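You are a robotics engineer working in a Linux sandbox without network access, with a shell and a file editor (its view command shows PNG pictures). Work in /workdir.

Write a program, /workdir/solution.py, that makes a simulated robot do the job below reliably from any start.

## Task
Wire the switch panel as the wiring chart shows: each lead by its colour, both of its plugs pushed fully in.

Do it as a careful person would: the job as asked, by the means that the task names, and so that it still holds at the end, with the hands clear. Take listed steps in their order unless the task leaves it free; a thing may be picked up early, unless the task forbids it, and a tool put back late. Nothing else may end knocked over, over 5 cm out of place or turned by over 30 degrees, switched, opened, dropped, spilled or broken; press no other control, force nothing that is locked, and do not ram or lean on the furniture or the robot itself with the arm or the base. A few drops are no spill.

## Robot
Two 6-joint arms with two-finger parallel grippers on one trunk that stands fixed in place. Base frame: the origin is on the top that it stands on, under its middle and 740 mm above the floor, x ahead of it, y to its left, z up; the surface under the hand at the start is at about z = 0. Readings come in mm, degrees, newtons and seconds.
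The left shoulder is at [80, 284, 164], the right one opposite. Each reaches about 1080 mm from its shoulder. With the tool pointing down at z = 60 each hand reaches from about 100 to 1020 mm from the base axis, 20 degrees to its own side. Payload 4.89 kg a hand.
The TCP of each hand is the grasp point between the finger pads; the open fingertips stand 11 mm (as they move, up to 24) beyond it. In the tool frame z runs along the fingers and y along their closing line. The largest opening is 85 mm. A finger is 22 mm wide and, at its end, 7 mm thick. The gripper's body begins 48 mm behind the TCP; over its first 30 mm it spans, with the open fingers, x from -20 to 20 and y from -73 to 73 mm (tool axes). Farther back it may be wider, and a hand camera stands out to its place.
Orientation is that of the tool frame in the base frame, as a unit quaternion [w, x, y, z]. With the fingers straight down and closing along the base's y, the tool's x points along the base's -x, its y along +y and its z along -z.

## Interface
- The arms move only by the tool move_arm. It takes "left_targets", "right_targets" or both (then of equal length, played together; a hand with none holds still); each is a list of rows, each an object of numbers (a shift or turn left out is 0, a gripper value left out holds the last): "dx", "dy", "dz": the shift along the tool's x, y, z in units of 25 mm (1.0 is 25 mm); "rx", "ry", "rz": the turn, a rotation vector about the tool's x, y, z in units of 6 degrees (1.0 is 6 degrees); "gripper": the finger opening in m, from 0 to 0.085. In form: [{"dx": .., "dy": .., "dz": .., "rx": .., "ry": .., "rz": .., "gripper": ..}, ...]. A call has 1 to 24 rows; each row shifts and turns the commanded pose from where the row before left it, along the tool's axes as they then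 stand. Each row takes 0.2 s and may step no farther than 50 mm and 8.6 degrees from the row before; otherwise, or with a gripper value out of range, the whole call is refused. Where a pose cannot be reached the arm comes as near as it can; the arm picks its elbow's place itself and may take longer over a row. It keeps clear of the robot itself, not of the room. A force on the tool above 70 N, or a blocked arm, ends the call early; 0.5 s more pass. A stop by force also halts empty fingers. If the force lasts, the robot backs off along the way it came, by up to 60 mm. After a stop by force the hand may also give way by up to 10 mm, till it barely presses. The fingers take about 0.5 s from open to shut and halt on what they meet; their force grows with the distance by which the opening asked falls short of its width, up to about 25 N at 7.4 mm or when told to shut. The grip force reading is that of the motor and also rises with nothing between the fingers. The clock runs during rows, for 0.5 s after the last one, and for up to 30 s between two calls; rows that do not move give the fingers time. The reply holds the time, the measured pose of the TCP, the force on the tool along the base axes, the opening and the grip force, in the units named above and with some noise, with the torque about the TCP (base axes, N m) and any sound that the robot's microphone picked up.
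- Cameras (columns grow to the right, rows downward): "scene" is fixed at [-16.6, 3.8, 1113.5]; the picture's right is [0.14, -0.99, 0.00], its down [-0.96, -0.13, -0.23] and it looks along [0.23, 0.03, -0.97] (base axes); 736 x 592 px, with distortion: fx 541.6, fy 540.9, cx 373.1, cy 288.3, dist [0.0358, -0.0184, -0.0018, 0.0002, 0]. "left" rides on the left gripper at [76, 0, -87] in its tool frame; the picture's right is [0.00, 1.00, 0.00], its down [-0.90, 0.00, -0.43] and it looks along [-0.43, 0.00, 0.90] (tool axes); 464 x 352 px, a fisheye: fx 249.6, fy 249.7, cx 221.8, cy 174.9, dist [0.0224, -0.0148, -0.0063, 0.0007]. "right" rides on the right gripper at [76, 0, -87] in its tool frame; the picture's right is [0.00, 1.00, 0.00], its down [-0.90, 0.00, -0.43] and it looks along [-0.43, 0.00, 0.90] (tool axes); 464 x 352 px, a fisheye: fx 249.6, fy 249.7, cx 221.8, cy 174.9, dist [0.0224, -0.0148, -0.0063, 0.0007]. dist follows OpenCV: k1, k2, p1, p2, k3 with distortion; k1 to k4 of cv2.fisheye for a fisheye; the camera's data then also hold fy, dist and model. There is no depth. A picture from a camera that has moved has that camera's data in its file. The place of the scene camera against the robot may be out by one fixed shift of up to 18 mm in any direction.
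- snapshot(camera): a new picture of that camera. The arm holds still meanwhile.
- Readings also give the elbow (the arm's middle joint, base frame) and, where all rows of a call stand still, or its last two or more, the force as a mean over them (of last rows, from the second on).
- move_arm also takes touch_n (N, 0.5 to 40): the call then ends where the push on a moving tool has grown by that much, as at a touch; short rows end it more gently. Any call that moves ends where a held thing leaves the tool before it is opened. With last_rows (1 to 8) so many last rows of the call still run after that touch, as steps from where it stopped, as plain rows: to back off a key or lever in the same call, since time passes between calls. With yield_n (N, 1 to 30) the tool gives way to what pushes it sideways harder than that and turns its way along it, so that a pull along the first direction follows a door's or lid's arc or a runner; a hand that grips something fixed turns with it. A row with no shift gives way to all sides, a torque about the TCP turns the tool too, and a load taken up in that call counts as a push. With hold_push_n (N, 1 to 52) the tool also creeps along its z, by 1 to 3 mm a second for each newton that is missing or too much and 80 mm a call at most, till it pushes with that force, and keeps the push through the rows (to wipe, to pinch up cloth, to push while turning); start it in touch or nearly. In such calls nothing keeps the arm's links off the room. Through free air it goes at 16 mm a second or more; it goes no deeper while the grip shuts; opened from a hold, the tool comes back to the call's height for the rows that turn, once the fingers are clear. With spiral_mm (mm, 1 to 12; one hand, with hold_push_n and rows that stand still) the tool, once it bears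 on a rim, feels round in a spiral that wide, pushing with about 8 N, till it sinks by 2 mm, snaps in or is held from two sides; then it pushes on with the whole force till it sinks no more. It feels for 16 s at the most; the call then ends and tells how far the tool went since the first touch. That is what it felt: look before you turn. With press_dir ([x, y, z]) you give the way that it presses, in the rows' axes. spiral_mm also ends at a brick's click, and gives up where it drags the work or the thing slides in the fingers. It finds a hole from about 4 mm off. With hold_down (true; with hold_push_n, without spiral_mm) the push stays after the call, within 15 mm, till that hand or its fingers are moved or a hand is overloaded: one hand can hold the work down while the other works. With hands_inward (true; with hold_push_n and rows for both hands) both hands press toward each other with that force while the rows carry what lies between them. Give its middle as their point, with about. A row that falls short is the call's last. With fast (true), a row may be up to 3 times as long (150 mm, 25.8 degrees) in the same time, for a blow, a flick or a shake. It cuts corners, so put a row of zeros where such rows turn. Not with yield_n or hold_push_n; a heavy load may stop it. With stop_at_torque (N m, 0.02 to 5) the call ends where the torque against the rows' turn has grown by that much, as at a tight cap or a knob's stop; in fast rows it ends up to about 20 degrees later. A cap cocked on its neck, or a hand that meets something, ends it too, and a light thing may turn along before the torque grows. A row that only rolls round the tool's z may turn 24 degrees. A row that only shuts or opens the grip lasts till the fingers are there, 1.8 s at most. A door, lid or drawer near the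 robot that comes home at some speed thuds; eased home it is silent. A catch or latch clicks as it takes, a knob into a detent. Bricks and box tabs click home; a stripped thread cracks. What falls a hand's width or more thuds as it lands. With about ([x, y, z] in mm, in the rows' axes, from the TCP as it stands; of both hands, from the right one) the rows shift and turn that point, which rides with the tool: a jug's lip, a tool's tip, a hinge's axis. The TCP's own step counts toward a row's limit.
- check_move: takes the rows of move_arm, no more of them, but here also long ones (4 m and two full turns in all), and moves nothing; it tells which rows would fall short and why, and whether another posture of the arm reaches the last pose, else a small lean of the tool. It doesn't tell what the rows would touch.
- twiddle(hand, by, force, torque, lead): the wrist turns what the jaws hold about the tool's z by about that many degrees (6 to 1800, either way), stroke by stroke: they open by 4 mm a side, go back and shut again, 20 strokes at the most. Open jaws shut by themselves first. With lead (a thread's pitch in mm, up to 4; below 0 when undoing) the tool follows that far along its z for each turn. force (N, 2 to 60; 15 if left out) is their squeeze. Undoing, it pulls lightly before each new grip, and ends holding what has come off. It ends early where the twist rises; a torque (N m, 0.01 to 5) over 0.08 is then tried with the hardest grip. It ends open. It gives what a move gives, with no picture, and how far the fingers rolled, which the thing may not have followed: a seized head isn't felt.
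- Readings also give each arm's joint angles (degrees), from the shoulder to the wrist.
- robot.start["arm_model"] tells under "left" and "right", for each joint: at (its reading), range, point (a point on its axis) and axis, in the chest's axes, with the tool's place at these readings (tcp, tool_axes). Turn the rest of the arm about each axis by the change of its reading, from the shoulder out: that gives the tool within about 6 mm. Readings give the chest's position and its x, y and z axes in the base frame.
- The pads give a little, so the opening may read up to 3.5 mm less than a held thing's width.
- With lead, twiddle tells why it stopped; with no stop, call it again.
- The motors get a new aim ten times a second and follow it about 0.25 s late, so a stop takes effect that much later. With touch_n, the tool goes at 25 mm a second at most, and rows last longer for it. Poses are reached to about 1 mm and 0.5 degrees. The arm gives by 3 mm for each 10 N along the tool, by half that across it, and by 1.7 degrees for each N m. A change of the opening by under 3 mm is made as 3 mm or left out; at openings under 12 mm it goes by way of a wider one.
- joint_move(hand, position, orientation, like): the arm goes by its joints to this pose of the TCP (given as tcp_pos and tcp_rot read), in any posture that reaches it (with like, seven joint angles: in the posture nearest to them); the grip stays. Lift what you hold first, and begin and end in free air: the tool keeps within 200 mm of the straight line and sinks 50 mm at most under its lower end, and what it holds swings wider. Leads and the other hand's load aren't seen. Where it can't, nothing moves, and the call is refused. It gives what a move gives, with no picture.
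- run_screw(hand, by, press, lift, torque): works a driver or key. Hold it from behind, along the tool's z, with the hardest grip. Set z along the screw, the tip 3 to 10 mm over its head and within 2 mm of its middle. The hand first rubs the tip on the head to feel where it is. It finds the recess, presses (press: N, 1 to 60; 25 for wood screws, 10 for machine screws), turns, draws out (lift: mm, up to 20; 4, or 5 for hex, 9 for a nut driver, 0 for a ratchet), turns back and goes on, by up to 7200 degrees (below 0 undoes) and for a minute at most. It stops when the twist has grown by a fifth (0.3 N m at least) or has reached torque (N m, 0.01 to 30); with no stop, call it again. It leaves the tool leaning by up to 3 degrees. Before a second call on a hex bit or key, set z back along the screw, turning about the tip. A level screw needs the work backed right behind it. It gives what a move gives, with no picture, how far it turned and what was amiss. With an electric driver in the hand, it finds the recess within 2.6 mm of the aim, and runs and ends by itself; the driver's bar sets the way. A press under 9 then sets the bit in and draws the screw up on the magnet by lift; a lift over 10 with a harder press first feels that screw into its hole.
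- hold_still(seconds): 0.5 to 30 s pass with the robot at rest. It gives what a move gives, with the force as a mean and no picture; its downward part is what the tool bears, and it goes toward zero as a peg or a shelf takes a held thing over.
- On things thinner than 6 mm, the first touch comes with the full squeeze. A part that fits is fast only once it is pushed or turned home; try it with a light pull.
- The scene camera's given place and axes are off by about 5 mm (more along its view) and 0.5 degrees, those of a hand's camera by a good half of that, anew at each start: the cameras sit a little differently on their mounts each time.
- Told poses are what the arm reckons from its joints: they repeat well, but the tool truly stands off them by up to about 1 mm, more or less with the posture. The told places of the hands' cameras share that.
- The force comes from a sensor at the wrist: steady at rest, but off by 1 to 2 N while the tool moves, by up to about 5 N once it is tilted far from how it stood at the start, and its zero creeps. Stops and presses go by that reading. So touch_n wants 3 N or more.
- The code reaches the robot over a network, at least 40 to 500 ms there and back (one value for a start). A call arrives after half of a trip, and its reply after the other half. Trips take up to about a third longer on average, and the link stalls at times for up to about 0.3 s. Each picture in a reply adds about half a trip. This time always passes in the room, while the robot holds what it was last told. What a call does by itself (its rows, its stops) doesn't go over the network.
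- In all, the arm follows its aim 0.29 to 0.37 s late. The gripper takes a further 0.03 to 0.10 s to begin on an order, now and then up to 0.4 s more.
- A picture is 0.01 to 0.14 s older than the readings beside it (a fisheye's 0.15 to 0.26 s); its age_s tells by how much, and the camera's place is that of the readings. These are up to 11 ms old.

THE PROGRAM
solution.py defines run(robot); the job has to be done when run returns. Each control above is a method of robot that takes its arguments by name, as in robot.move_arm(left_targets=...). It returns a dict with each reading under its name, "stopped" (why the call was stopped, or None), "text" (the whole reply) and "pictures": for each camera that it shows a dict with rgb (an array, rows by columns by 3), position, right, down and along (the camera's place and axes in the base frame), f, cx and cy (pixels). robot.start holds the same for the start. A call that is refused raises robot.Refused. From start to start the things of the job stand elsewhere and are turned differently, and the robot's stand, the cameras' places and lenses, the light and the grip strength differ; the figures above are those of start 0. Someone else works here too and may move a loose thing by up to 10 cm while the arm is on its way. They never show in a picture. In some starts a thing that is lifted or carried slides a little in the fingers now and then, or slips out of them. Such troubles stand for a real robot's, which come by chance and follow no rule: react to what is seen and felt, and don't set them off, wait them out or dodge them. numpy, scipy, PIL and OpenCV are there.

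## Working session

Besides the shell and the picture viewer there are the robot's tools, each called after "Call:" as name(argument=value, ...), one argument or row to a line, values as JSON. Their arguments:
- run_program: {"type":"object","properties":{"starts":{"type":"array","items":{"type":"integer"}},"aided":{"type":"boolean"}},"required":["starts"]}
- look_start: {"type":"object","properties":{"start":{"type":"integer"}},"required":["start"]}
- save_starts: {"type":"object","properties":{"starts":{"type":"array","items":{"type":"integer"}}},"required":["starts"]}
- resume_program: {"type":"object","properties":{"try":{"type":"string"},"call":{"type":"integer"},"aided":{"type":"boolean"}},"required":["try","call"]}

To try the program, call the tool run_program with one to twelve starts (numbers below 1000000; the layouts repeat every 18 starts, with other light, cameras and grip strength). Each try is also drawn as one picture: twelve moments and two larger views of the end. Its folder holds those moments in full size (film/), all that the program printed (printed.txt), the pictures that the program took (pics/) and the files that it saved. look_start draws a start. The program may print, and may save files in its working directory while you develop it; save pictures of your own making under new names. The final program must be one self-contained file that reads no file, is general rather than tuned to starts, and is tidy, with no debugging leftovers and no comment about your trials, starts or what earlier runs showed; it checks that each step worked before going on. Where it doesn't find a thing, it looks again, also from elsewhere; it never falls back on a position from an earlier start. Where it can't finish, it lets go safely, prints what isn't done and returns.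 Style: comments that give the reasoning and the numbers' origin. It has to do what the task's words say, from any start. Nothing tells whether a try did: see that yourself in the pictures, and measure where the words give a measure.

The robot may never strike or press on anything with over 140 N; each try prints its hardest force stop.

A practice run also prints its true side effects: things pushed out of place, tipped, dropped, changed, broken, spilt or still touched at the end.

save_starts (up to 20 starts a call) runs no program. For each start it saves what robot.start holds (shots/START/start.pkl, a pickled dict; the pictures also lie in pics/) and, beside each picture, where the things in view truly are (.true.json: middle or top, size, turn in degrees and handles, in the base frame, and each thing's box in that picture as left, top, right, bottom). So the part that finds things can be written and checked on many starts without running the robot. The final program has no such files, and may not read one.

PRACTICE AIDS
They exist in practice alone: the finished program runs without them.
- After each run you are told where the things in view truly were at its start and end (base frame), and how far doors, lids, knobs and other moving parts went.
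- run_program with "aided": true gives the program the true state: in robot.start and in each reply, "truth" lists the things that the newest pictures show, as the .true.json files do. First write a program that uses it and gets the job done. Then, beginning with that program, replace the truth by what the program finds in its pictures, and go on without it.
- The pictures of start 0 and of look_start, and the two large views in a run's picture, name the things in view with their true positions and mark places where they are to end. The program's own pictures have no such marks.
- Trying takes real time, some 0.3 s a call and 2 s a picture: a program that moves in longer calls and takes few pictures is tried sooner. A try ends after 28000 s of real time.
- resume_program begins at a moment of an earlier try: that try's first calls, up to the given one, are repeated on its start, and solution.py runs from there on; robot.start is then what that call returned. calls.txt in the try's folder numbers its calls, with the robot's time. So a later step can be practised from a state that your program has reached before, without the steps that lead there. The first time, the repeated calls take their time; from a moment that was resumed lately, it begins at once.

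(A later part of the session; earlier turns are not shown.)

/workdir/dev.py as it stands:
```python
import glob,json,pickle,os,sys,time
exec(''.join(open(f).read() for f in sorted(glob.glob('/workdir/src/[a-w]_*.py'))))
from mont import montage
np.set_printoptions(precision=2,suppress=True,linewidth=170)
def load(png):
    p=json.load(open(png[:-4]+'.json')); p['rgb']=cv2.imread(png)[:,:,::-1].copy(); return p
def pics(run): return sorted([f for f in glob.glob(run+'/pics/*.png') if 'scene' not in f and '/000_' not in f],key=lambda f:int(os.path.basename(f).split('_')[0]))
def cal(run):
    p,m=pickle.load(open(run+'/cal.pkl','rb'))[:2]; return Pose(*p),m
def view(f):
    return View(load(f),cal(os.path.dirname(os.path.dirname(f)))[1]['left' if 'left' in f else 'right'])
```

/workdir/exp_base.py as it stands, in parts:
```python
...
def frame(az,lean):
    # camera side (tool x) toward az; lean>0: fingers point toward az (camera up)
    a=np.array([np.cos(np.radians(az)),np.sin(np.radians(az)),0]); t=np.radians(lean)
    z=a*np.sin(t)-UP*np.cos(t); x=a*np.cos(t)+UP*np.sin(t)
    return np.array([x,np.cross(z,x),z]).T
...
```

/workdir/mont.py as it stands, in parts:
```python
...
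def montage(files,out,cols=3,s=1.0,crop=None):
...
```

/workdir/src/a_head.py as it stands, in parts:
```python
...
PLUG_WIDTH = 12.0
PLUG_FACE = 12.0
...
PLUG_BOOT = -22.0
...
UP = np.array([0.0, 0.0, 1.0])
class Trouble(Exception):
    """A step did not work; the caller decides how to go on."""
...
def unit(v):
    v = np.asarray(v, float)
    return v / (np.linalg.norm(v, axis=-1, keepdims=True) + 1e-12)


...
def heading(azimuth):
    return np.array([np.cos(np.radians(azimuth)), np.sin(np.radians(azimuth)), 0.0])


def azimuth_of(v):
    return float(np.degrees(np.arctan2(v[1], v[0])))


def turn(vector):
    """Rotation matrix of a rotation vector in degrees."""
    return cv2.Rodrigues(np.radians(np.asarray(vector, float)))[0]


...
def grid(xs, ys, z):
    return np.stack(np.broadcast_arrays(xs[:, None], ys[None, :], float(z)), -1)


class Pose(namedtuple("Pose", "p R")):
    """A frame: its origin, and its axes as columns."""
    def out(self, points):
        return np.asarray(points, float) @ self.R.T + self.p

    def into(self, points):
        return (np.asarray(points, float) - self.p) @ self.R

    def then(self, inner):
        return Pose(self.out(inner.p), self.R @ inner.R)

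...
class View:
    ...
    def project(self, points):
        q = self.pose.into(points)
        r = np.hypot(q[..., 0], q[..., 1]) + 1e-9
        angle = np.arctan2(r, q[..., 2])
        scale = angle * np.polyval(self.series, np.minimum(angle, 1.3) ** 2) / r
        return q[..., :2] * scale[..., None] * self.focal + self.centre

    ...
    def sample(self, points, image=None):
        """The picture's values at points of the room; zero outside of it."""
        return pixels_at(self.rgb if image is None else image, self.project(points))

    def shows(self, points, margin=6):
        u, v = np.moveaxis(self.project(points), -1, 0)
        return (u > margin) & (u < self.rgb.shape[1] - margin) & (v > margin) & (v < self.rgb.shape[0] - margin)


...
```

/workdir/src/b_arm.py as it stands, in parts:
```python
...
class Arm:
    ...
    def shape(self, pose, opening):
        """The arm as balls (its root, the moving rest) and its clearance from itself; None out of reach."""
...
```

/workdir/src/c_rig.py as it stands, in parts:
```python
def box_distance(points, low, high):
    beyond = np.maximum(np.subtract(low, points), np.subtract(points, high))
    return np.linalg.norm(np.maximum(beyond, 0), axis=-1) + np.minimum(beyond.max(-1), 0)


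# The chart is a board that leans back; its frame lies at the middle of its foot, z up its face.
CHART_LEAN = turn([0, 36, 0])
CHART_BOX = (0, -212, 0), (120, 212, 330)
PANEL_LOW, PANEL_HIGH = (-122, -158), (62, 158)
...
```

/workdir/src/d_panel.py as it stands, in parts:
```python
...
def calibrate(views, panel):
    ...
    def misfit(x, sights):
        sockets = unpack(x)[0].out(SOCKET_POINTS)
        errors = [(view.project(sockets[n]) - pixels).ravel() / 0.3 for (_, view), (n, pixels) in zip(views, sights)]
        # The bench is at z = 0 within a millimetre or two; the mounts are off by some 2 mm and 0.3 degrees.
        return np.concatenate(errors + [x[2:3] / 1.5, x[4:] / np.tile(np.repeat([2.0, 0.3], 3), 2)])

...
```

View /workdir/v/a.png

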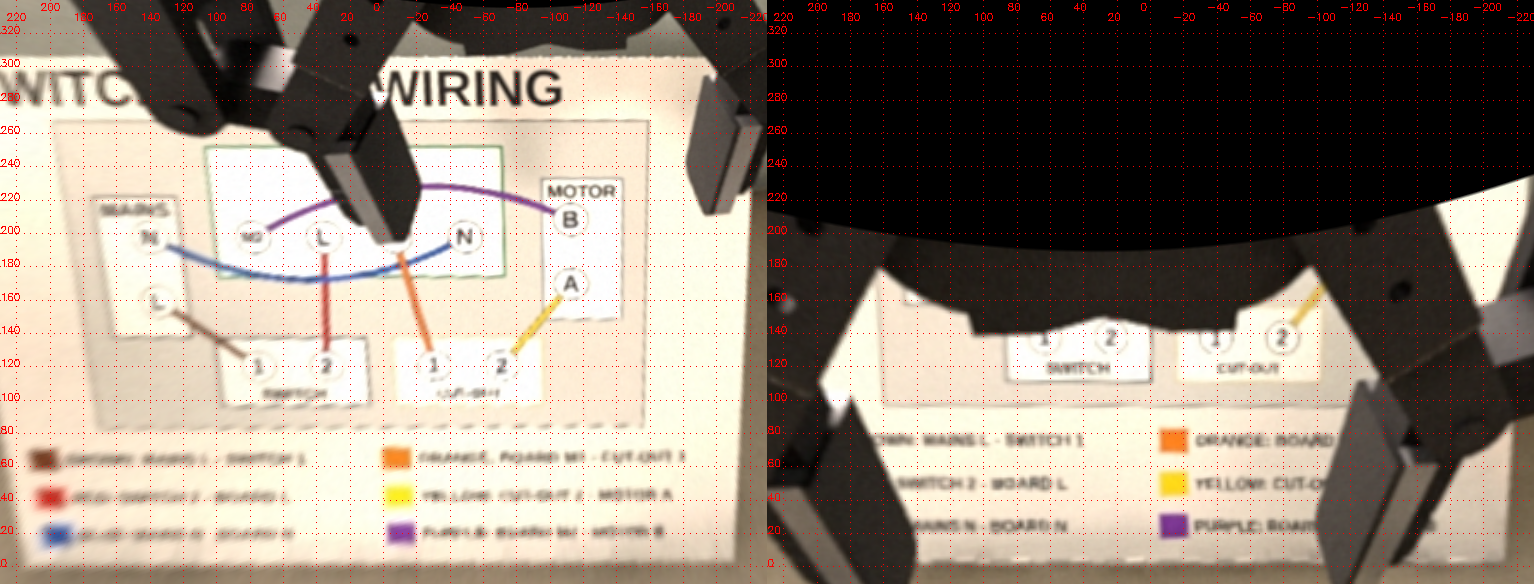

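```bash
cd /workdir; cat > src/e_plug.py <<'EOF'
# ----------------------------------------- finding the chart and the plugs

def tint(rgb):
    """A colour without its brightness: red less green, and green less blue."""
    rgb = np.asarray(rgb, np.float32)
    return (rgb[..., :2] - rgb[..., 1:]) / (rgb.max(-1, keepdims=True) + 15)


# Tints sampled from hand-camera pictures, from shade to overexposure.
TINTS = {
    "brown": [(0.31, 0.15), (0.38, 0.18), (0.45, 0.21)],
    "red": [(0.50, 0.05), (0.62, 0.04), (0.75, 0.04)],
    "orange": [(0.53, 0.29), (0.43, 0.27), (0.36, 0.35), (0.24, 0.33), (0.12, 0.43)],
    "yellow": [(0.20, 0.62), (0.12, 0.50), (0.02, 0.66), (0.00, 0.47)],
    "blue": [(-0.17, -0.33), (-0.20, -0.45), (-0.28, -0.36), (-0.26, -0.52)],
    "purple": [(0.22, -0.33), (0.36, -0.42), (0.34, -0.55)],
}
BENCH_TINT = (0.11, 0.14)
# Grey parts, the bench, the cream block, the arms' caps and the circuit board.
DULL_TINTS = [(0, 0), BENCH_TINT, (0.05, 0.25), (-0.2, -0.12), (-0.5, 0.3)]
# Brown has the hue of orange, and orange burns out to yellow. What tells them apart
# is a lying plug's red, green and blue as shares of those of the bench beside it.
SHARES = {
    "brown": (0.89, 0.55, 0.41), "red": (1.35, 0.44, 0.46), "orange": (1.55, 1.0, 0.55),
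    "yellow": (1.5, 1.45, 0.52), "blue": (0.35, 0.78, 1.72), "purple": (0.94, 0.55, 1.47),
}


def nearest(tints, samples):
    return np.linalg.norm(tints[..., None, :] - np.asarray(samples, np.float32), axis=-1).min(-1)


def likeness(rgb, colour):
    """From 0 to 1: how much each pixel has this lead's colour."""
    tints = tint(rgb)
    own, dull = nearest(tints, TINTS[colour]), nearest(tints, DULL_TINTS)
    return np.clip(2 * dull / (dull + own) - 0.5, 0, 1) * np.clip(2 - own / 0.12, 0, 1)


# The colour squares of the chart's legend, in the chart's frame.
LEGEND = {"brown": (0, 191, 71), "red": (0, 191, 47), "blue": (0, 191, 23),
          "orange": (0, -13, 71), "yellow": (0, -13, 47), "purple": (0, -13, 23)}


def find_chart(views, panel):
    """The chart's pose, by the colour squares of its legend, or None."""
    feet = panel.out(grid(np.arange(60.0, 320, 4), np.arange(-240.0, 240, 4), 0))
    maps = [{c: cv2.GaussianBlur(likeness(view.rgb, c), (0, 0), 2) for c in LEGEND} for view in views]
    best, chart = 3.0, None     # more than one column of three has to fit
    for yaw in np.arange(-30.0, 31, 1.5):
        axes = panel.R @ turn([0, 0, yaw]) @ CHART_LEAN
        score = sum(np.max([view.sample(feet + axes @ square, m[c]) for view, m in zip(views, maps)], 0)
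                    for c, square in LEGEND.items())
        if score.max() > best:
            best, chart = score.max(), Pose(feet.reshape(-1, 3)[score.argmax()], axes)
    return chart


Sighting = namedtuple("Sighting", "pose score misfits")


def plug_axes(axis):
    """A plug's frame: z toward the pin, y level."""
    side = unit(np.cross(UP, axis) + (0, 1e-6, 0))
    return np.column_stack([np.cross(side, axis), side, axis])


def colour_misfits(plug, bench):
    """How badly each lead's colour explains a plug's, allowing for gloss, shade and burnt-out channels."""
    gains = np.exp(np.linspace(-0.4, 0.4, 17))[:, None]
    misfits = {}
    for colour, share in SHARES.items():
        errors = np.log(np.minimum(gains * share * bench, 254) / (plug + 1)) * (1, 1, 0.5)
        misfits[colour] = float(np.sqrt(((errors ** 2).sum(1) + 0.5 * np.log(gains[:, 0]) ** 2).min()))
    return misfits


def lying_plugs(view, panel, chart):
    """All plugs that one picture shows lying on the bench."""
    pitch, level = 1.5, PLUG_WIDTH / 2
    places = grid(np.arange(-60, 700, pitch), np.arange(-650, 650, pitch), level)
    top = view.sample(places)
    sight = places - view.pose.p
    eye, ends = chart.into(view.pose.p), chart.into(places)
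    crossing = eye + (ends - eye) * (eye[0] / (eye[0] - ends[..., :1] + 1e-9))
    on_chart = (ends[..., 0] > 0) & (abs(crossing[..., 1]) < CHART_BOX[1][1])
    on_panel = box_distance(panel.into(places)[..., :2], PANEL_LOW, PANEL_HIGH) < 0
    usable = view.shows(places) & (unit(sight)[..., 2] < -0.6) & ~on_chart & ~on_panel
    if usable.sum() < 500:
        return []
    tints = tint(top)
    bench = np.median(tints[usable & (top[..., 1] >= np.median(top[usable][:, 1]))], 0)
    vivid = cv2.GaussianBlur(nearest(tints, [bench, bench / 2, (0, 0)]), (0, 0), 1.0)
    # A body stays vivid over 7 mm across; a cord does not.
    thick = cv2.GaussianBlur(cv2.erode(vivid, cv2.getStructuringElement(cv2.MORPH_ELLIPSE, (5, 5))), (0, 0), 2.0)
    peaks = usable & (thick > 0.07) & (thick == cv2.dilate(thick, np.ones((9, 9))))

    along, across = np.arange(-44.0, 31), np.arange(-16.0, 17)
    a, c = along[8:-8, None], abs(across[None, 4:-4])
    half_width = np.interp(a, (-23, -13, -12, 12, 13), (2, 3.8, 6.8, 6.8, -1))
    outline = cv2.GaussianBlur(np.clip(half_width - c + 0.5, 0, 1).astype(np.float32), (0, 0), 1.0)
    frames = [plug_axes(heading(yaw)) for yaw in range(0, 360, 6)]
    patches = np.array([along[:, None, None] * f[:, 2] + across[None, :, None] * f[:, 1] for f in frames])
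    found = []
    for place in places[peaks][np.argsort(-thick[peaks])[:30]]:
        colours = view.sample(place + patches)
        own = np.median(tint(colours[0, 41:48, 13:20]).reshape(-1, 2), 0) - bench
        offsets = tint(colours) - bench
        share = offsets @ own / (own @ own)
        aside = np.linalg.norm(offsets - share[..., None] * own, axis=-1)
        member = (np.clip(share, 0, 1) * np.clip(2 - aside / 0.15, 0, 1)).astype(np.float32)
        scores = np.array([cv2.matchTemplate(m, outline, cv2.TM_CCOEFF_NORMED) for m in member])
        k, i, j = np.unravel_index(scores.argmax(), scores.shape)
        pose = Pose(place + frames[k] @ (0, j - 4, i - 8), frames[k])
        body = np.median(colours[k, i + 28:i + 45, j + 9:j + 16].reshape(-1, 3), 0)
        around = colours.reshape(-1, 3)[::7]
        beside = np.median(around[np.argsort(nearest(tint(around), [bench]))[:len(around) // 2]], 0)
        found.append(Sighting(pose, float(scores.max()), colour_misfits(body, beside + 1)))
    return distinct([s for s in found if s.score > 0.72 and min(s.misfits.values()) < 0.45])


def distinct(sightings):
    """Of sightings of the same plug, the best."""
    kept = []
    for sighting in sorted(sightings, key=lambda s: 0.3 * min(s.misfits.values()) - s.score):
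        if all(np.linalg.norm(sighting.pose.p - other.pose.p) > 11 for other in kept):
            kept.append(sighting)
    return kept


# The body with its rounded edges, and the boot with the start of the cord, as corners of convex shapes.
BODY_CORNERS = np.array([np.multiply(signs, size) for signs in itertools.product((1, -1), repeat=3)
                         for size in ((6, 4.9, 10.9), (4.9, 6, 10.9), (4.9, 4.9, 12))])
BOOT_CORNERS = np.array([radius * heading(a) + z * UP for a in range(0, 360, 45)
                         for radius, z in ((3.9, -PLUG_FACE), (2.0, PLUG_BOOT - 3))])


def outline_distance(view, plug, pixels, shapes=(BODY_CORNERS, BOOT_CORNERS)):
    """How many pixels each pixel lies outside the plug's outline."""
    distances = []
    for corners in shapes:
        points = view.project(plug.out(corners))
        hull = points[cv2.convexHull(points.astype(np.float32), returnPoints=False)[:, 0]]
        normals = unit(np.roll(hull, -1, 0) - hull)[:, ::-1] * (1, -1)
        distances.append((pixels @ normals.T - (hull * normals).sum(1)).max(1))
    return np.min(distances, 0)


def rough_plug(colour, views, low, high):
    """The likeliest place and axis of a plug inside a box, from pictures taken at different places."""
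    places = np.stack(np.meshgrid(*[np.arange(a, b + 1, 2.5) for a, b in zip(low, high)], indexing="ij"), -1)
    maps = [likeness(view.rgb, colour) for view in views]
    scores = []
    for view, image in zip(views, maps):
        scale = view.focal[0] / np.linalg.norm(np.add(low, high) / 2 - view.pose.p)
        blob = cv2.GaussianBlur(image, (0, 0), 4.5 * scale) - cv2.GaussianBlur(image, (0, 0), 18 * scale)
        scores.append(view.sample(places, blob))
    score = np.min(scores, 0) + 0.5 * np.mean(scores, 0)
    if np.min(scores, 0).flat[score.argmax()] < 0.25:    # a plug gives about 0.6, a cord 0.2
        return None
    centre = places.reshape(-1, 3)[score.argmax()]
    # Along the true axis the body, boot and cord are coloured and the pin is not.
    stations = np.array([-30, -25, -20, -15, -10, -5, 5, 10, 17, 21])
    weights = np.array([0.5, 1, 1, 1, 1, 1, 1, 1, -1.5, -1.5])
    axes = np.array([np.cos(dip) * heading(a) - np.sin(dip) * UP for dip in np.radians(np.arange(-24, 90, 6))
                     for a in np.arange(0, 360, 6 / np.cos(dip))])
    points = centre + axes[:, None] * stations[:, None]
    fit = sum(view.sample(points, cv2.GaussianBlur(image, (0, 0), 1.5)) @ weights for view, image in zip(views, maps))
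    return Pose(centre, plug_axes(axes[fit.argmax()]))


def typical(tints, count):
    """A few tints that stand for all of these."""
    centres = [np.median(tints, 0)]
    for _ in range(count - 1):
        centres.append(tints[np.argsort(nearest(tints, centres))[int(0.93 * len(tints))]])
    return centres


def plug_pixels(view, plug, colour, learn):
    """The pixels round a plug and how much each is part of it; `learn` takes the tints from the picture."""
    ends = view.project(plug.out(np.vstack([BODY_CORNERS, BOOT_CORNERS])))
    low = np.maximum(ends.min(0) - 9, 0).astype(int)
    high = np.minimum(ends.max(0) + 9, view.rgb.shape[1::-1]).astype(int)
    if (high - low < 12).any():
        raise Trouble("the plug is out of the picture")
    pixels = np.stack(np.meshgrid(np.arange(low[0], high[0]), np.arange(low[1], high[1])), -1).reshape(-1, 2)
    outside = outline_distance(view, plug, pixels)
    from_body = outline_distance(view, plug, pixels, (BODY_CORNERS,))
    near, far = (np.linalg.norm(pixels - view.project(plug.out(UP * z)), axis=1) for z in (PLUG_BOOT + 2, PLUG_BOOT))
    keep = (outside < 7) & ((near < far) | (from_body < 1))
    pixels, outside = pixels[keep], outside[keep]
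    rgb = view.rgb[pixels[:, 1], pixels[:, 0]]
    member = likeness(rgb, colour)
    tints = tint(rgb)
    inner, outer = tints[(outside < -1.5) & (member > 0.3)], tints[(outside > 2.5)]
    if learn and min(len(inner), len(outer)) > 20:
        own, rest = nearest(tints, typical(inner, 3)), nearest(tints, typical(outer, 4))
        member = np.clip(1.4 * rest / (rest + own + 1e-6) - 0.2, 0, 1)
    return pixels.astype(float), member


def fit_plug(colour, views, plug, rolls=(0,)):
    """Fit a plug's pose to its outlines. Also gives the share of the outline's area that does not fit."""
    def moved(x, start):
        return start.then(Pose(x[:3], turn(x[3:6])))

    def misfit(x, start, data):
        pose = moved(x, start)
        # x[6] swells the outline: colour bleeds a little across an edge.
        return np.concatenate([0.5 - 0.5 * np.tanh((outline_distance(view, pose, pixels) - x[6]) / 1.3) - member
                               for view, (pixels, member) in zip(views, data)] + [x[:6] * 0.01, x[6:] * 2])

    for learn in (False, True):
        data = [plug_pixels(view, plug, colour, learn) for view in views]
        starts = [plug.then(Pose(np.zeros(3), turn([0, 0, roll]))) for roll in (rolls if learn else (0,))]
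        fits = [least_squares(misfit, np.zeros(7), args=(start, data), loss="soft_l1", f_scale=0.3, max_nfev=25,
                              x_scale=(1, 1, 1, 4, 4, 8, 0.5), ftol=1e-4) for start in starts]
        fit, start = min(zip(fits, starts), key=lambda pair: pair[0].cost)
        plug = moved(fit.x, start)
    parts = np.split(fit.fun, np.cumsum([len(member) for _, member in data]))
    return plug, max(float((abs(part) > 0.5).sum() / ((part + member).sum() + 1)) for part, (_, member) in zip(parts, data))


EOF
sed -i 's/CHART_LEAN = turn(\[0, 36, 0\])/CHART_LEAN = turn([0, 28, 0])/; s/(120, 212, 330)/(170, 212, 302)/' src/c_rig.py
sed -i 's|x\[2:3\] / 1.5|x[2:3] / 0.3|; s|The bench is at z = 0 within a millimetre or two;|The panel lies on the bench at z = 0;|' src/d_panel.py
cat > t7.py <<'EOF'
from dev import *
ims=[]
for run in sorted(glob.glob('runs/00[67]*')):
    P,m=cal(run); fs=pics(run); t0=time.time()
    C=find_chart([view(fs[k]) for k in (0,4,9)],P); print(run,P.into(C.p),azimuth_of(C.R[:,0]),round(time.time()-t0,1))
    zs=np.arange(100,-10,-1.); ys=np.arange(230,-230,-1.)
    for k in (0,3,8):
        im=view(fs[k]).sample(C.out(np.stack(np.broadcast_arrays(0.,ys[None],zs[:,None]),-1))).astype(np.uint8)[:,:,::-1].copy()
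        for q in list(LEGEND.values())+[(0,210,0),(0,-210,0)]: cv2.circle(im,(230-q[1],100-q[2]),2,(0,255,0))
        ims.append(im)
    t=json.load(open(f"shots/{run.split('start')[1]}/pics/000_scene.true.json"))['things']
    T=[(x['name'][:3],np.array(x['centre'])) for x in t if 'plug' in x['name']]
    t0=time.time(); S=distinct(sum([lying_plugs(view(fs[k]),P,C) for k in (4,5,9,10)],[])); o=[]
    for s in S:
        n,c=min(T,key=lambda a:np.linalg.norm(a[1]-s.pose.p)); m=sorted(s.misfits.items(),key=lambda a:a[1])
        o.append(f"{m[0][0][:3]} {m[0][1]:.2f}/{m[1][1]:.2f} s{s.score:.2f} a{azimuth_of(s.pose.R[:,2]):.0f} e{np.linalg.norm(c-s.pose.p):.0f}")
    print(round(time.time()-t0,1),len(S),'; '.join(sorted(o)))
montage(ims,'v/a.png',3)
EOF
python3 t7.py
```

```text
runs/006_start0 [152. -20.   0.] -4.730242706894587 1.5
4.0 15 blu 0.03/1.01 s0.96 a-78 e5; blu 0.05/0.99 s0.97 a-84 e4; bro 0.00/0.26 s0.94 a-78 e5; bro 0.04/0.28 s0.96 a-78 e4; bro 0.20/0.23 s0.74 a72 e54; bro 0.21/0.26 s0.72 a-96 e115; ora 0.04/0.22 s0.94 a72 e3; ora 0.10/0.15 s0.92 a72 e3; ora 0.22/0.32 s0.72 a-84 e65; pur 0.05/0.58 s0.98 a102 e132; pur 0.06/0.63 s0.98 a102 e96; red 0.01/0.24 s0.90 a84 e3; red 0.02/0.24 s0.93 a84 e3; yel 0.09/0.14 s0.95 a-90 e3; yel 0.14/0.14 s0.94 a-84 e4
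runs/007_start11 [160. -76.   0.] 4.42969959277572 1.5
3.9 14 blu 0.05/0.96 s0.97 a-60 e3; blu 0.05/0.98 s0.97 a-60 e3; bro 0.06/0.34 s0.96 a-60 e4; bro 0.09/0.38 s0.96 a-54 e3; ora 0.05/0.29 s0.98 a60 e3; ora 0.05/0.30 s0.96 a60 e3; pur 0.05/0.60 s0.96 a102 e145; pur 0.08/0.61 s0.97 a102 e108; red 0.05/0.40 s0.98 a72 e3; red 0.07/0.45 s0.98 a72 e3; yel 0.11/0.38 s0.95 a-96 e2; yel 0.12/0.38 s0.96 a-96 e3; yel 0.30/0.34 s0.72 a90 e115; yel 0.32/0.35 s0.72 a-96 e77
runs/007_start14 [152.  80.   0.] -9.062739752187987 1.6
3.3 12 blu 0.05/0.95 s0.97 a-72 e2; blu 0.07/0.93 s0.98 a-72 e2; bro 0.07/0.26 s0.96 a-126 e2; bro 0.08/0.28 s0.96 a-126 e2; ora 0.06/0.29 s0.96 a60 e5; ora 0.11/0.31 s0.99 a60 e4; pur 0.14/0.59 s0.96 a114 e132; pur 0.19/0.60 s0.94 a114 e175; red 0.02/0.31 s0.97 a84 e3; red 0.04/0.28 s0.95 a78 e3; yel 0.08/0.30 s0.96 a-90 e3; yel 0.10/0.25 s0.97 a-90 e3
runs/007_start15 [176. -48.   0.] -1.4022536420541796 1.6
4.5 10 blu 0.05/1.00 s0.98 a-108 e3; blu 0.09/1.02 s0.99 a-108 e3; bro 0.02/0.38 s0.96 a-60 e2; bro 0.04/0.34 s0.96 a-54 e3; ora 0.10/0.29 s0.97 a84 e3; ora 0.11/0.31 s0.94 a84 e5; pur 0.06/0.60 s0.98 a60 e138; pur 0.07/0.60 s0.98 a60 e94; yel 0.07/0.34 s0.96 a-60 e4; yel 0.08/0.34 s0.96 a-60 e4
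runs/007_start3 [172. -88.   0.] 9.182918805686247 1.6
3.1 12 blu 0.06/1.02 s0.98 a-66 e2; blu 0.08/0.91 s0.98 a-66 e2; bro 0.04/0.40 s0.96 a-120 e4; bro 0.04/0.41 s0.95 a-126 e3; ora 0.06/0.30 s0.96 a102 e4; ora 0.06/0.31 s0.97 a102 e4; pur 0.07/0.60 s0.97 a90 e164; pur 0.08/0.61 s0.97 a90 e120; red 0.02/0.41 s0.97 a108 e3; red 0.07/0.31 s0.96 a108 e4; yel 0.02/0.25 s0.98 a-66 e3; yel 0.04/0.28 s0.97 a-66 e3
runs/007_start5 [176. -20.   0.] 0.2875121244018329 1.6
5.3 12 blu 0.07/0.92 s0.97 a-72 e4; blu 0.11/0.89 s0.98 a-72 e4; bro 0.07/0.22 s0.91 a-66 e3; bro 0.09/0.27 s0.92 a-66 e3; ora 0.11/0.21 s0.95 a96 e5; ora 0.15/0.21 s0.91 a96 e4; pur 0.06/0.63 s0.98 a108 e82; pur 0.11/0.58 s0.98 a108 e127; red 0.04/0.25 s0.97 a84 e4; red 0.07/0.23 s0.97 a84 e4; yel 0.11/0.24 s0.92 a-84 e4; yel 0.21/0.45 s0.95 a-84 e4
runs/007_start8 [ 136. -120.    0.] -2.5492791143967577 1.6
4.5 12 blu 0.06/1.02 s0.97 a-84 e3; blu 0.10/1.06 s0.97 a-84 e2; bro 0.04/0.42 s0.97 a-102 e4; bro 0.04/0.43 s0.97 a-102 e3; ora 0.04/0.32 s0.94 a90 e3; ora 0.05/0.29 s0.96 a90 e3; pur 0.04/0.63 s0.98 a102 e66; pur 0.06/0.60 s0.98 a102 e110; red 0.03/0.49 s0.96 a72 e3; red 0.07/0.51 s0.97 a72 e3; yel 0.16/0.38 s0.96 a-90 e5; yel 0.16/0.39 s0.92 a-90 e5
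```

View /workdir/v/a.png

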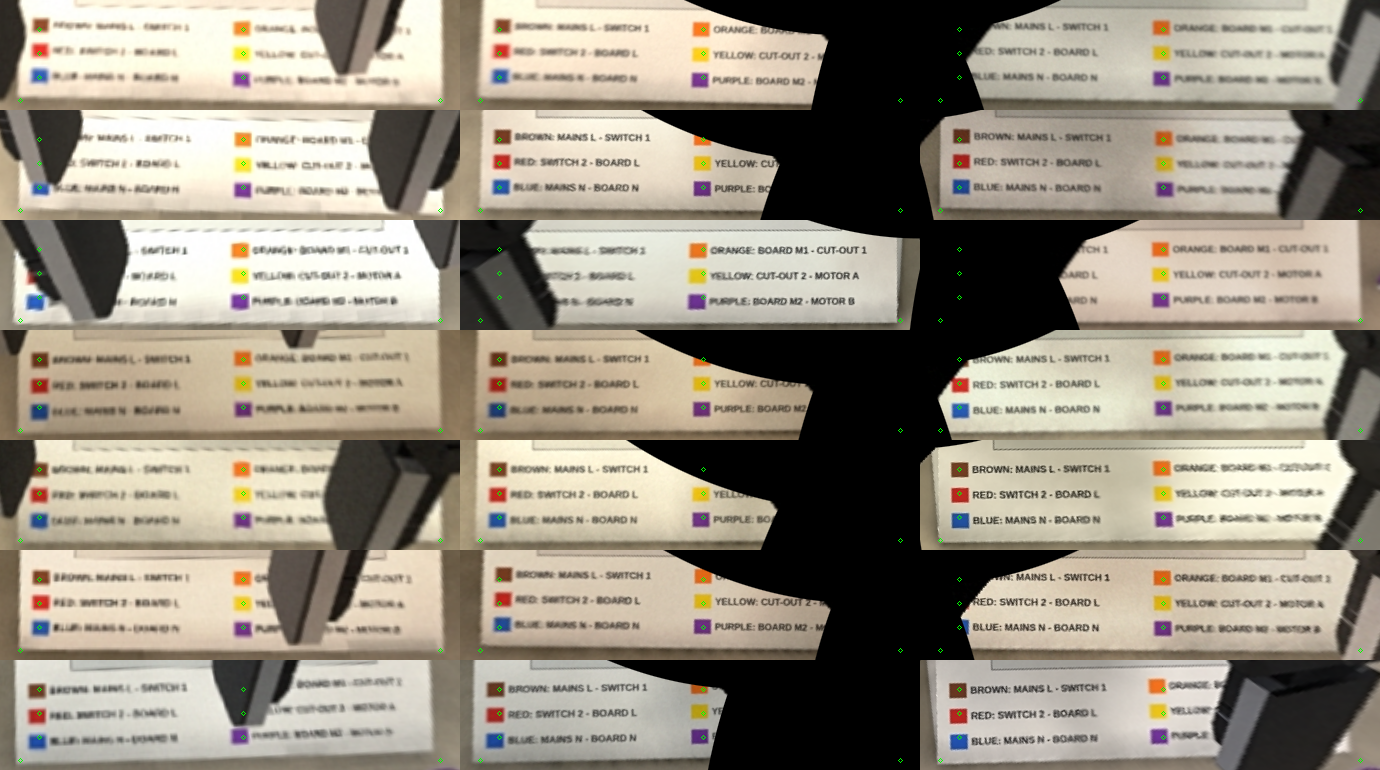

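```bash
cd /workdir; ls; ls src; wc -l src/*; cat src/a_head.py
```

```text
dev.py
exp_base.py
lib0.py
mont.py
pics
runs
shots
solution.py
src
start0
t1.py
t2.py
t3.py
t4.py
t5.py
t6.py
t7.py
v
a_head.py
b_arm.py
c_rig.py
d_panel.py
e_plug.py
x_survey.py
  172 src/a_head.py
  104 src/b_arm.py
  128 src/c_rig.py
   75 src/d_panel.py
  224 src/e_plug.py
   25 src/x_survey.py
  728 total
"""Wire the switch panel as its chart shows."""
import itertools
from collections import namedtuple

import cv2
import numpy as np
from scipy.optimize import least_squares, linear_sum_assignment
from scipy.spatial.transform import Rotation

# Lengths are in mm, angles in degrees, forces in N.

# The legend of the wiring chart.
WIRING = {
    "brown": ("MAINS L", "SWITCH 1"),
    "red": ("SWITCH 2", "BOARD L"),
    "blue": ("MAINS N", "BOARD N"),
    "orange": ("BOARD M1", "CUT-OUT 1"),
    "yellow": ("CUT-OUT 2", "MOTOR A"),
    "purple": ("BOARD M2", "MOTOR B"),
}

# The panel, triangulated from hand-camera pictures. Its frame lies on the bench
# under the middle of the BOARD row, x toward the chart, y toward MAINS.
SOCKET_TOP = 30.0
SOCKETS = {
    "MAINS L": (-38, 112), "MAINS N": (0, 112),
    "SWITCH 1": (-78, 61), "SWITCH 2": (-78, 23),
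    "CUT-OUT 1": (-78, -37), "CUT-OUT 2": (-78, -75),
    "MOTOR A": (-28, -114), "MOTOR B": (10, -114),
    "BOARD M2": (0, 57), "BOARD L": (0, 19), "BOARD M1": (0, -19), "BOARD N": (0, -57),
}
SOCKET_POINTS = np.array([(x, y, SOCKET_TOP) for x, y in SOCKETS.values()])

# A plug, along its axis from the middle of its square body.
PLUG_WIDTH = 12.0
PLUG_FACE = 12.0
PLUG_TIP = 24.0
PLUG_BOOT = -22.0

# The hand, in its tool frame.
FINGERTIP = np.array([0.0, 0.0, 23.5])
CAMERA = np.array([76.0, 0.0, -87.0])

HANDS = ("left", "right")
SIDE = {"left": 1.0, "right": -1.0}
OTHER = {"left": "right", "right": "left"}
UP = np.array([0.0, 0.0, 1.0])


class Trouble(Exception):
    """A step did not work; the caller decides how to go on."""


# ---------------------------------------------------------------- geometry

def unit(v):
    v = np.asarray(v, float)
    return v / (np.linalg.norm(v, axis=-1, keepdims=True) + 1e-12)


def wrap(angle, period=360.0):
    return (angle + period / 2) % period - period / 2


def heading(azimuth):
    return np.array([np.cos(np.radians(azimuth)), np.sin(np.radians(azimuth)), 0.0])


def azimuth_of(v):
    return float(np.degrees(np.arctan2(v[1], v[0])))


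def turn(vector):
    """Rotation matrix of a rotation vector in degrees."""
    return cv2.Rodrigues(np.radians(np.asarray(vector, float)))[0]


def turn_vector(matrix):
    return np.degrees(Rotation.from_matrix(matrix).as_rotvec())


def grid(xs, ys, z):
    return np.stack(np.broadcast_arrays(xs[:, None], ys[None, :], float(z)), -1)


class Pose(namedtuple("Pose", "p R")):
    """A frame: its origin, and its axes as columns."""

    def out(self, points):
        return np.asarray(points, float) @ self.R.T + self.p

    def into(self, points):
        return (np.asarray(points, float) - self.p) @ self.R

    def then(self, inner):
        return Pose(self.out(inner.p), self.R @ inner.R)

    def seen_from(self, frame):
        return Pose(frame.into(self.p), frame.R.T @ self.R)

    def shifted(self, shift):
        return Pose(self.p + shift, self.R)


def tool_axes(azimuth, pitch=0.0):
    """Fingers down with the camera on the side `azimuth`, then swung toward that side by `pitch`."""
    x = heading(azimuth)
    return np.column_stack([x, np.cross(-UP, x), -UP]) @ turn([0, pitch, 0])


def placing(local, point, axes):
    """The tool pose with these axes that has its point `local` at `point`."""
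    return Pose(np.asarray(point, float) - axes @ local, axes)


def aiming(point, distance, axes, off_axis=12.0):
    """The tool pose whose camera sees `point`, `off_axis` from the tool's z (the fingers are at 30)."""
    sight = turn([0, -off_axis, 0])[:, 2]
    return placing(CAMERA + distance * sight, point, axes)


# ----------------------------------------------------------------- cameras

class View:
    """A hand camera's picture with its fisheye geometry."""

    def __init__(self, picture, mount=np.zeros(6)):
        self.rgb = np.ascontiguousarray(picture["rgb"])
        axes = np.column_stack([picture["right"], picture["down"], picture["along"]])
        self.told = Pose(np.array(picture["position"], float), Rotation.from_matrix(axes).as_matrix())
        self.focal = np.array([picture["f"], picture["fy"]])
        self.centre = np.array([picture["cx"], picture["cy"]])
        self.series = np.r_[np.asarray(picture["dist"], float)[3::-1], 1.0]
        self.remount(mount)

    def remount(self, mount):
        """Correct the told pose by the mount's error: a shift and a turn in the camera's axes."""
        self.pose = self.told.then(Pose(mount[:3], turn(mount[3:])))

    def project(self, points):
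        q = self.pose.into(points)
        r = np.hypot(q[..., 0], q[..., 1]) + 1e-9
        angle = np.arctan2(r, q[..., 2])
        scale = angle * np.polyval(self.series, np.minimum(angle, 1.3) ** 2) / r
        return q[..., :2] * scale[..., None] * self.focal + self.centre

    def rays(self, pixels):
        m = (np.asarray(pixels, float) - self.centre) / self.focal
        angle = radius = np.linalg.norm(m, axis=-1, keepdims=True) + 1e-9
        for _ in range(6):
            angle = radius / np.polyval(self.series, angle ** 2)
        return np.concatenate([m * np.sin(angle) / radius, np.cos(angle)], -1) @ self.pose.R.T

    def on_level(self, pixels, z):
        rays = self.rays(pixels)
        return self.pose.p + rays * (z - self.pose.p[2]) / rays[..., 2:]

    def sample(self, points, image=None):
        """The picture's values at points of the room; zero outside of it."""
        return pixels_at(self.rgb if image is None else image, self.project(points))

    def shows(self, points, margin=6):
        u, v = np.moveaxis(self.project(points), -1, 0)
        return (u > margin) & (u < self.rgb.shape[1] - margin) & (v > margin) & (v < self.rgb.shape[0] - margin)


def pixels_at(image, pixels):
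    flat = pixels.astype(np.float32).reshape(-1, pixels.shape[-2], 2)
    values = cv2.remap(image.astype(np.float32, copy=False), flat[..., 0], flat[..., 1], cv2.INTER_LINEAR)
    return values.reshape(pixels.shape[:-1] + image.shape[2:])
```

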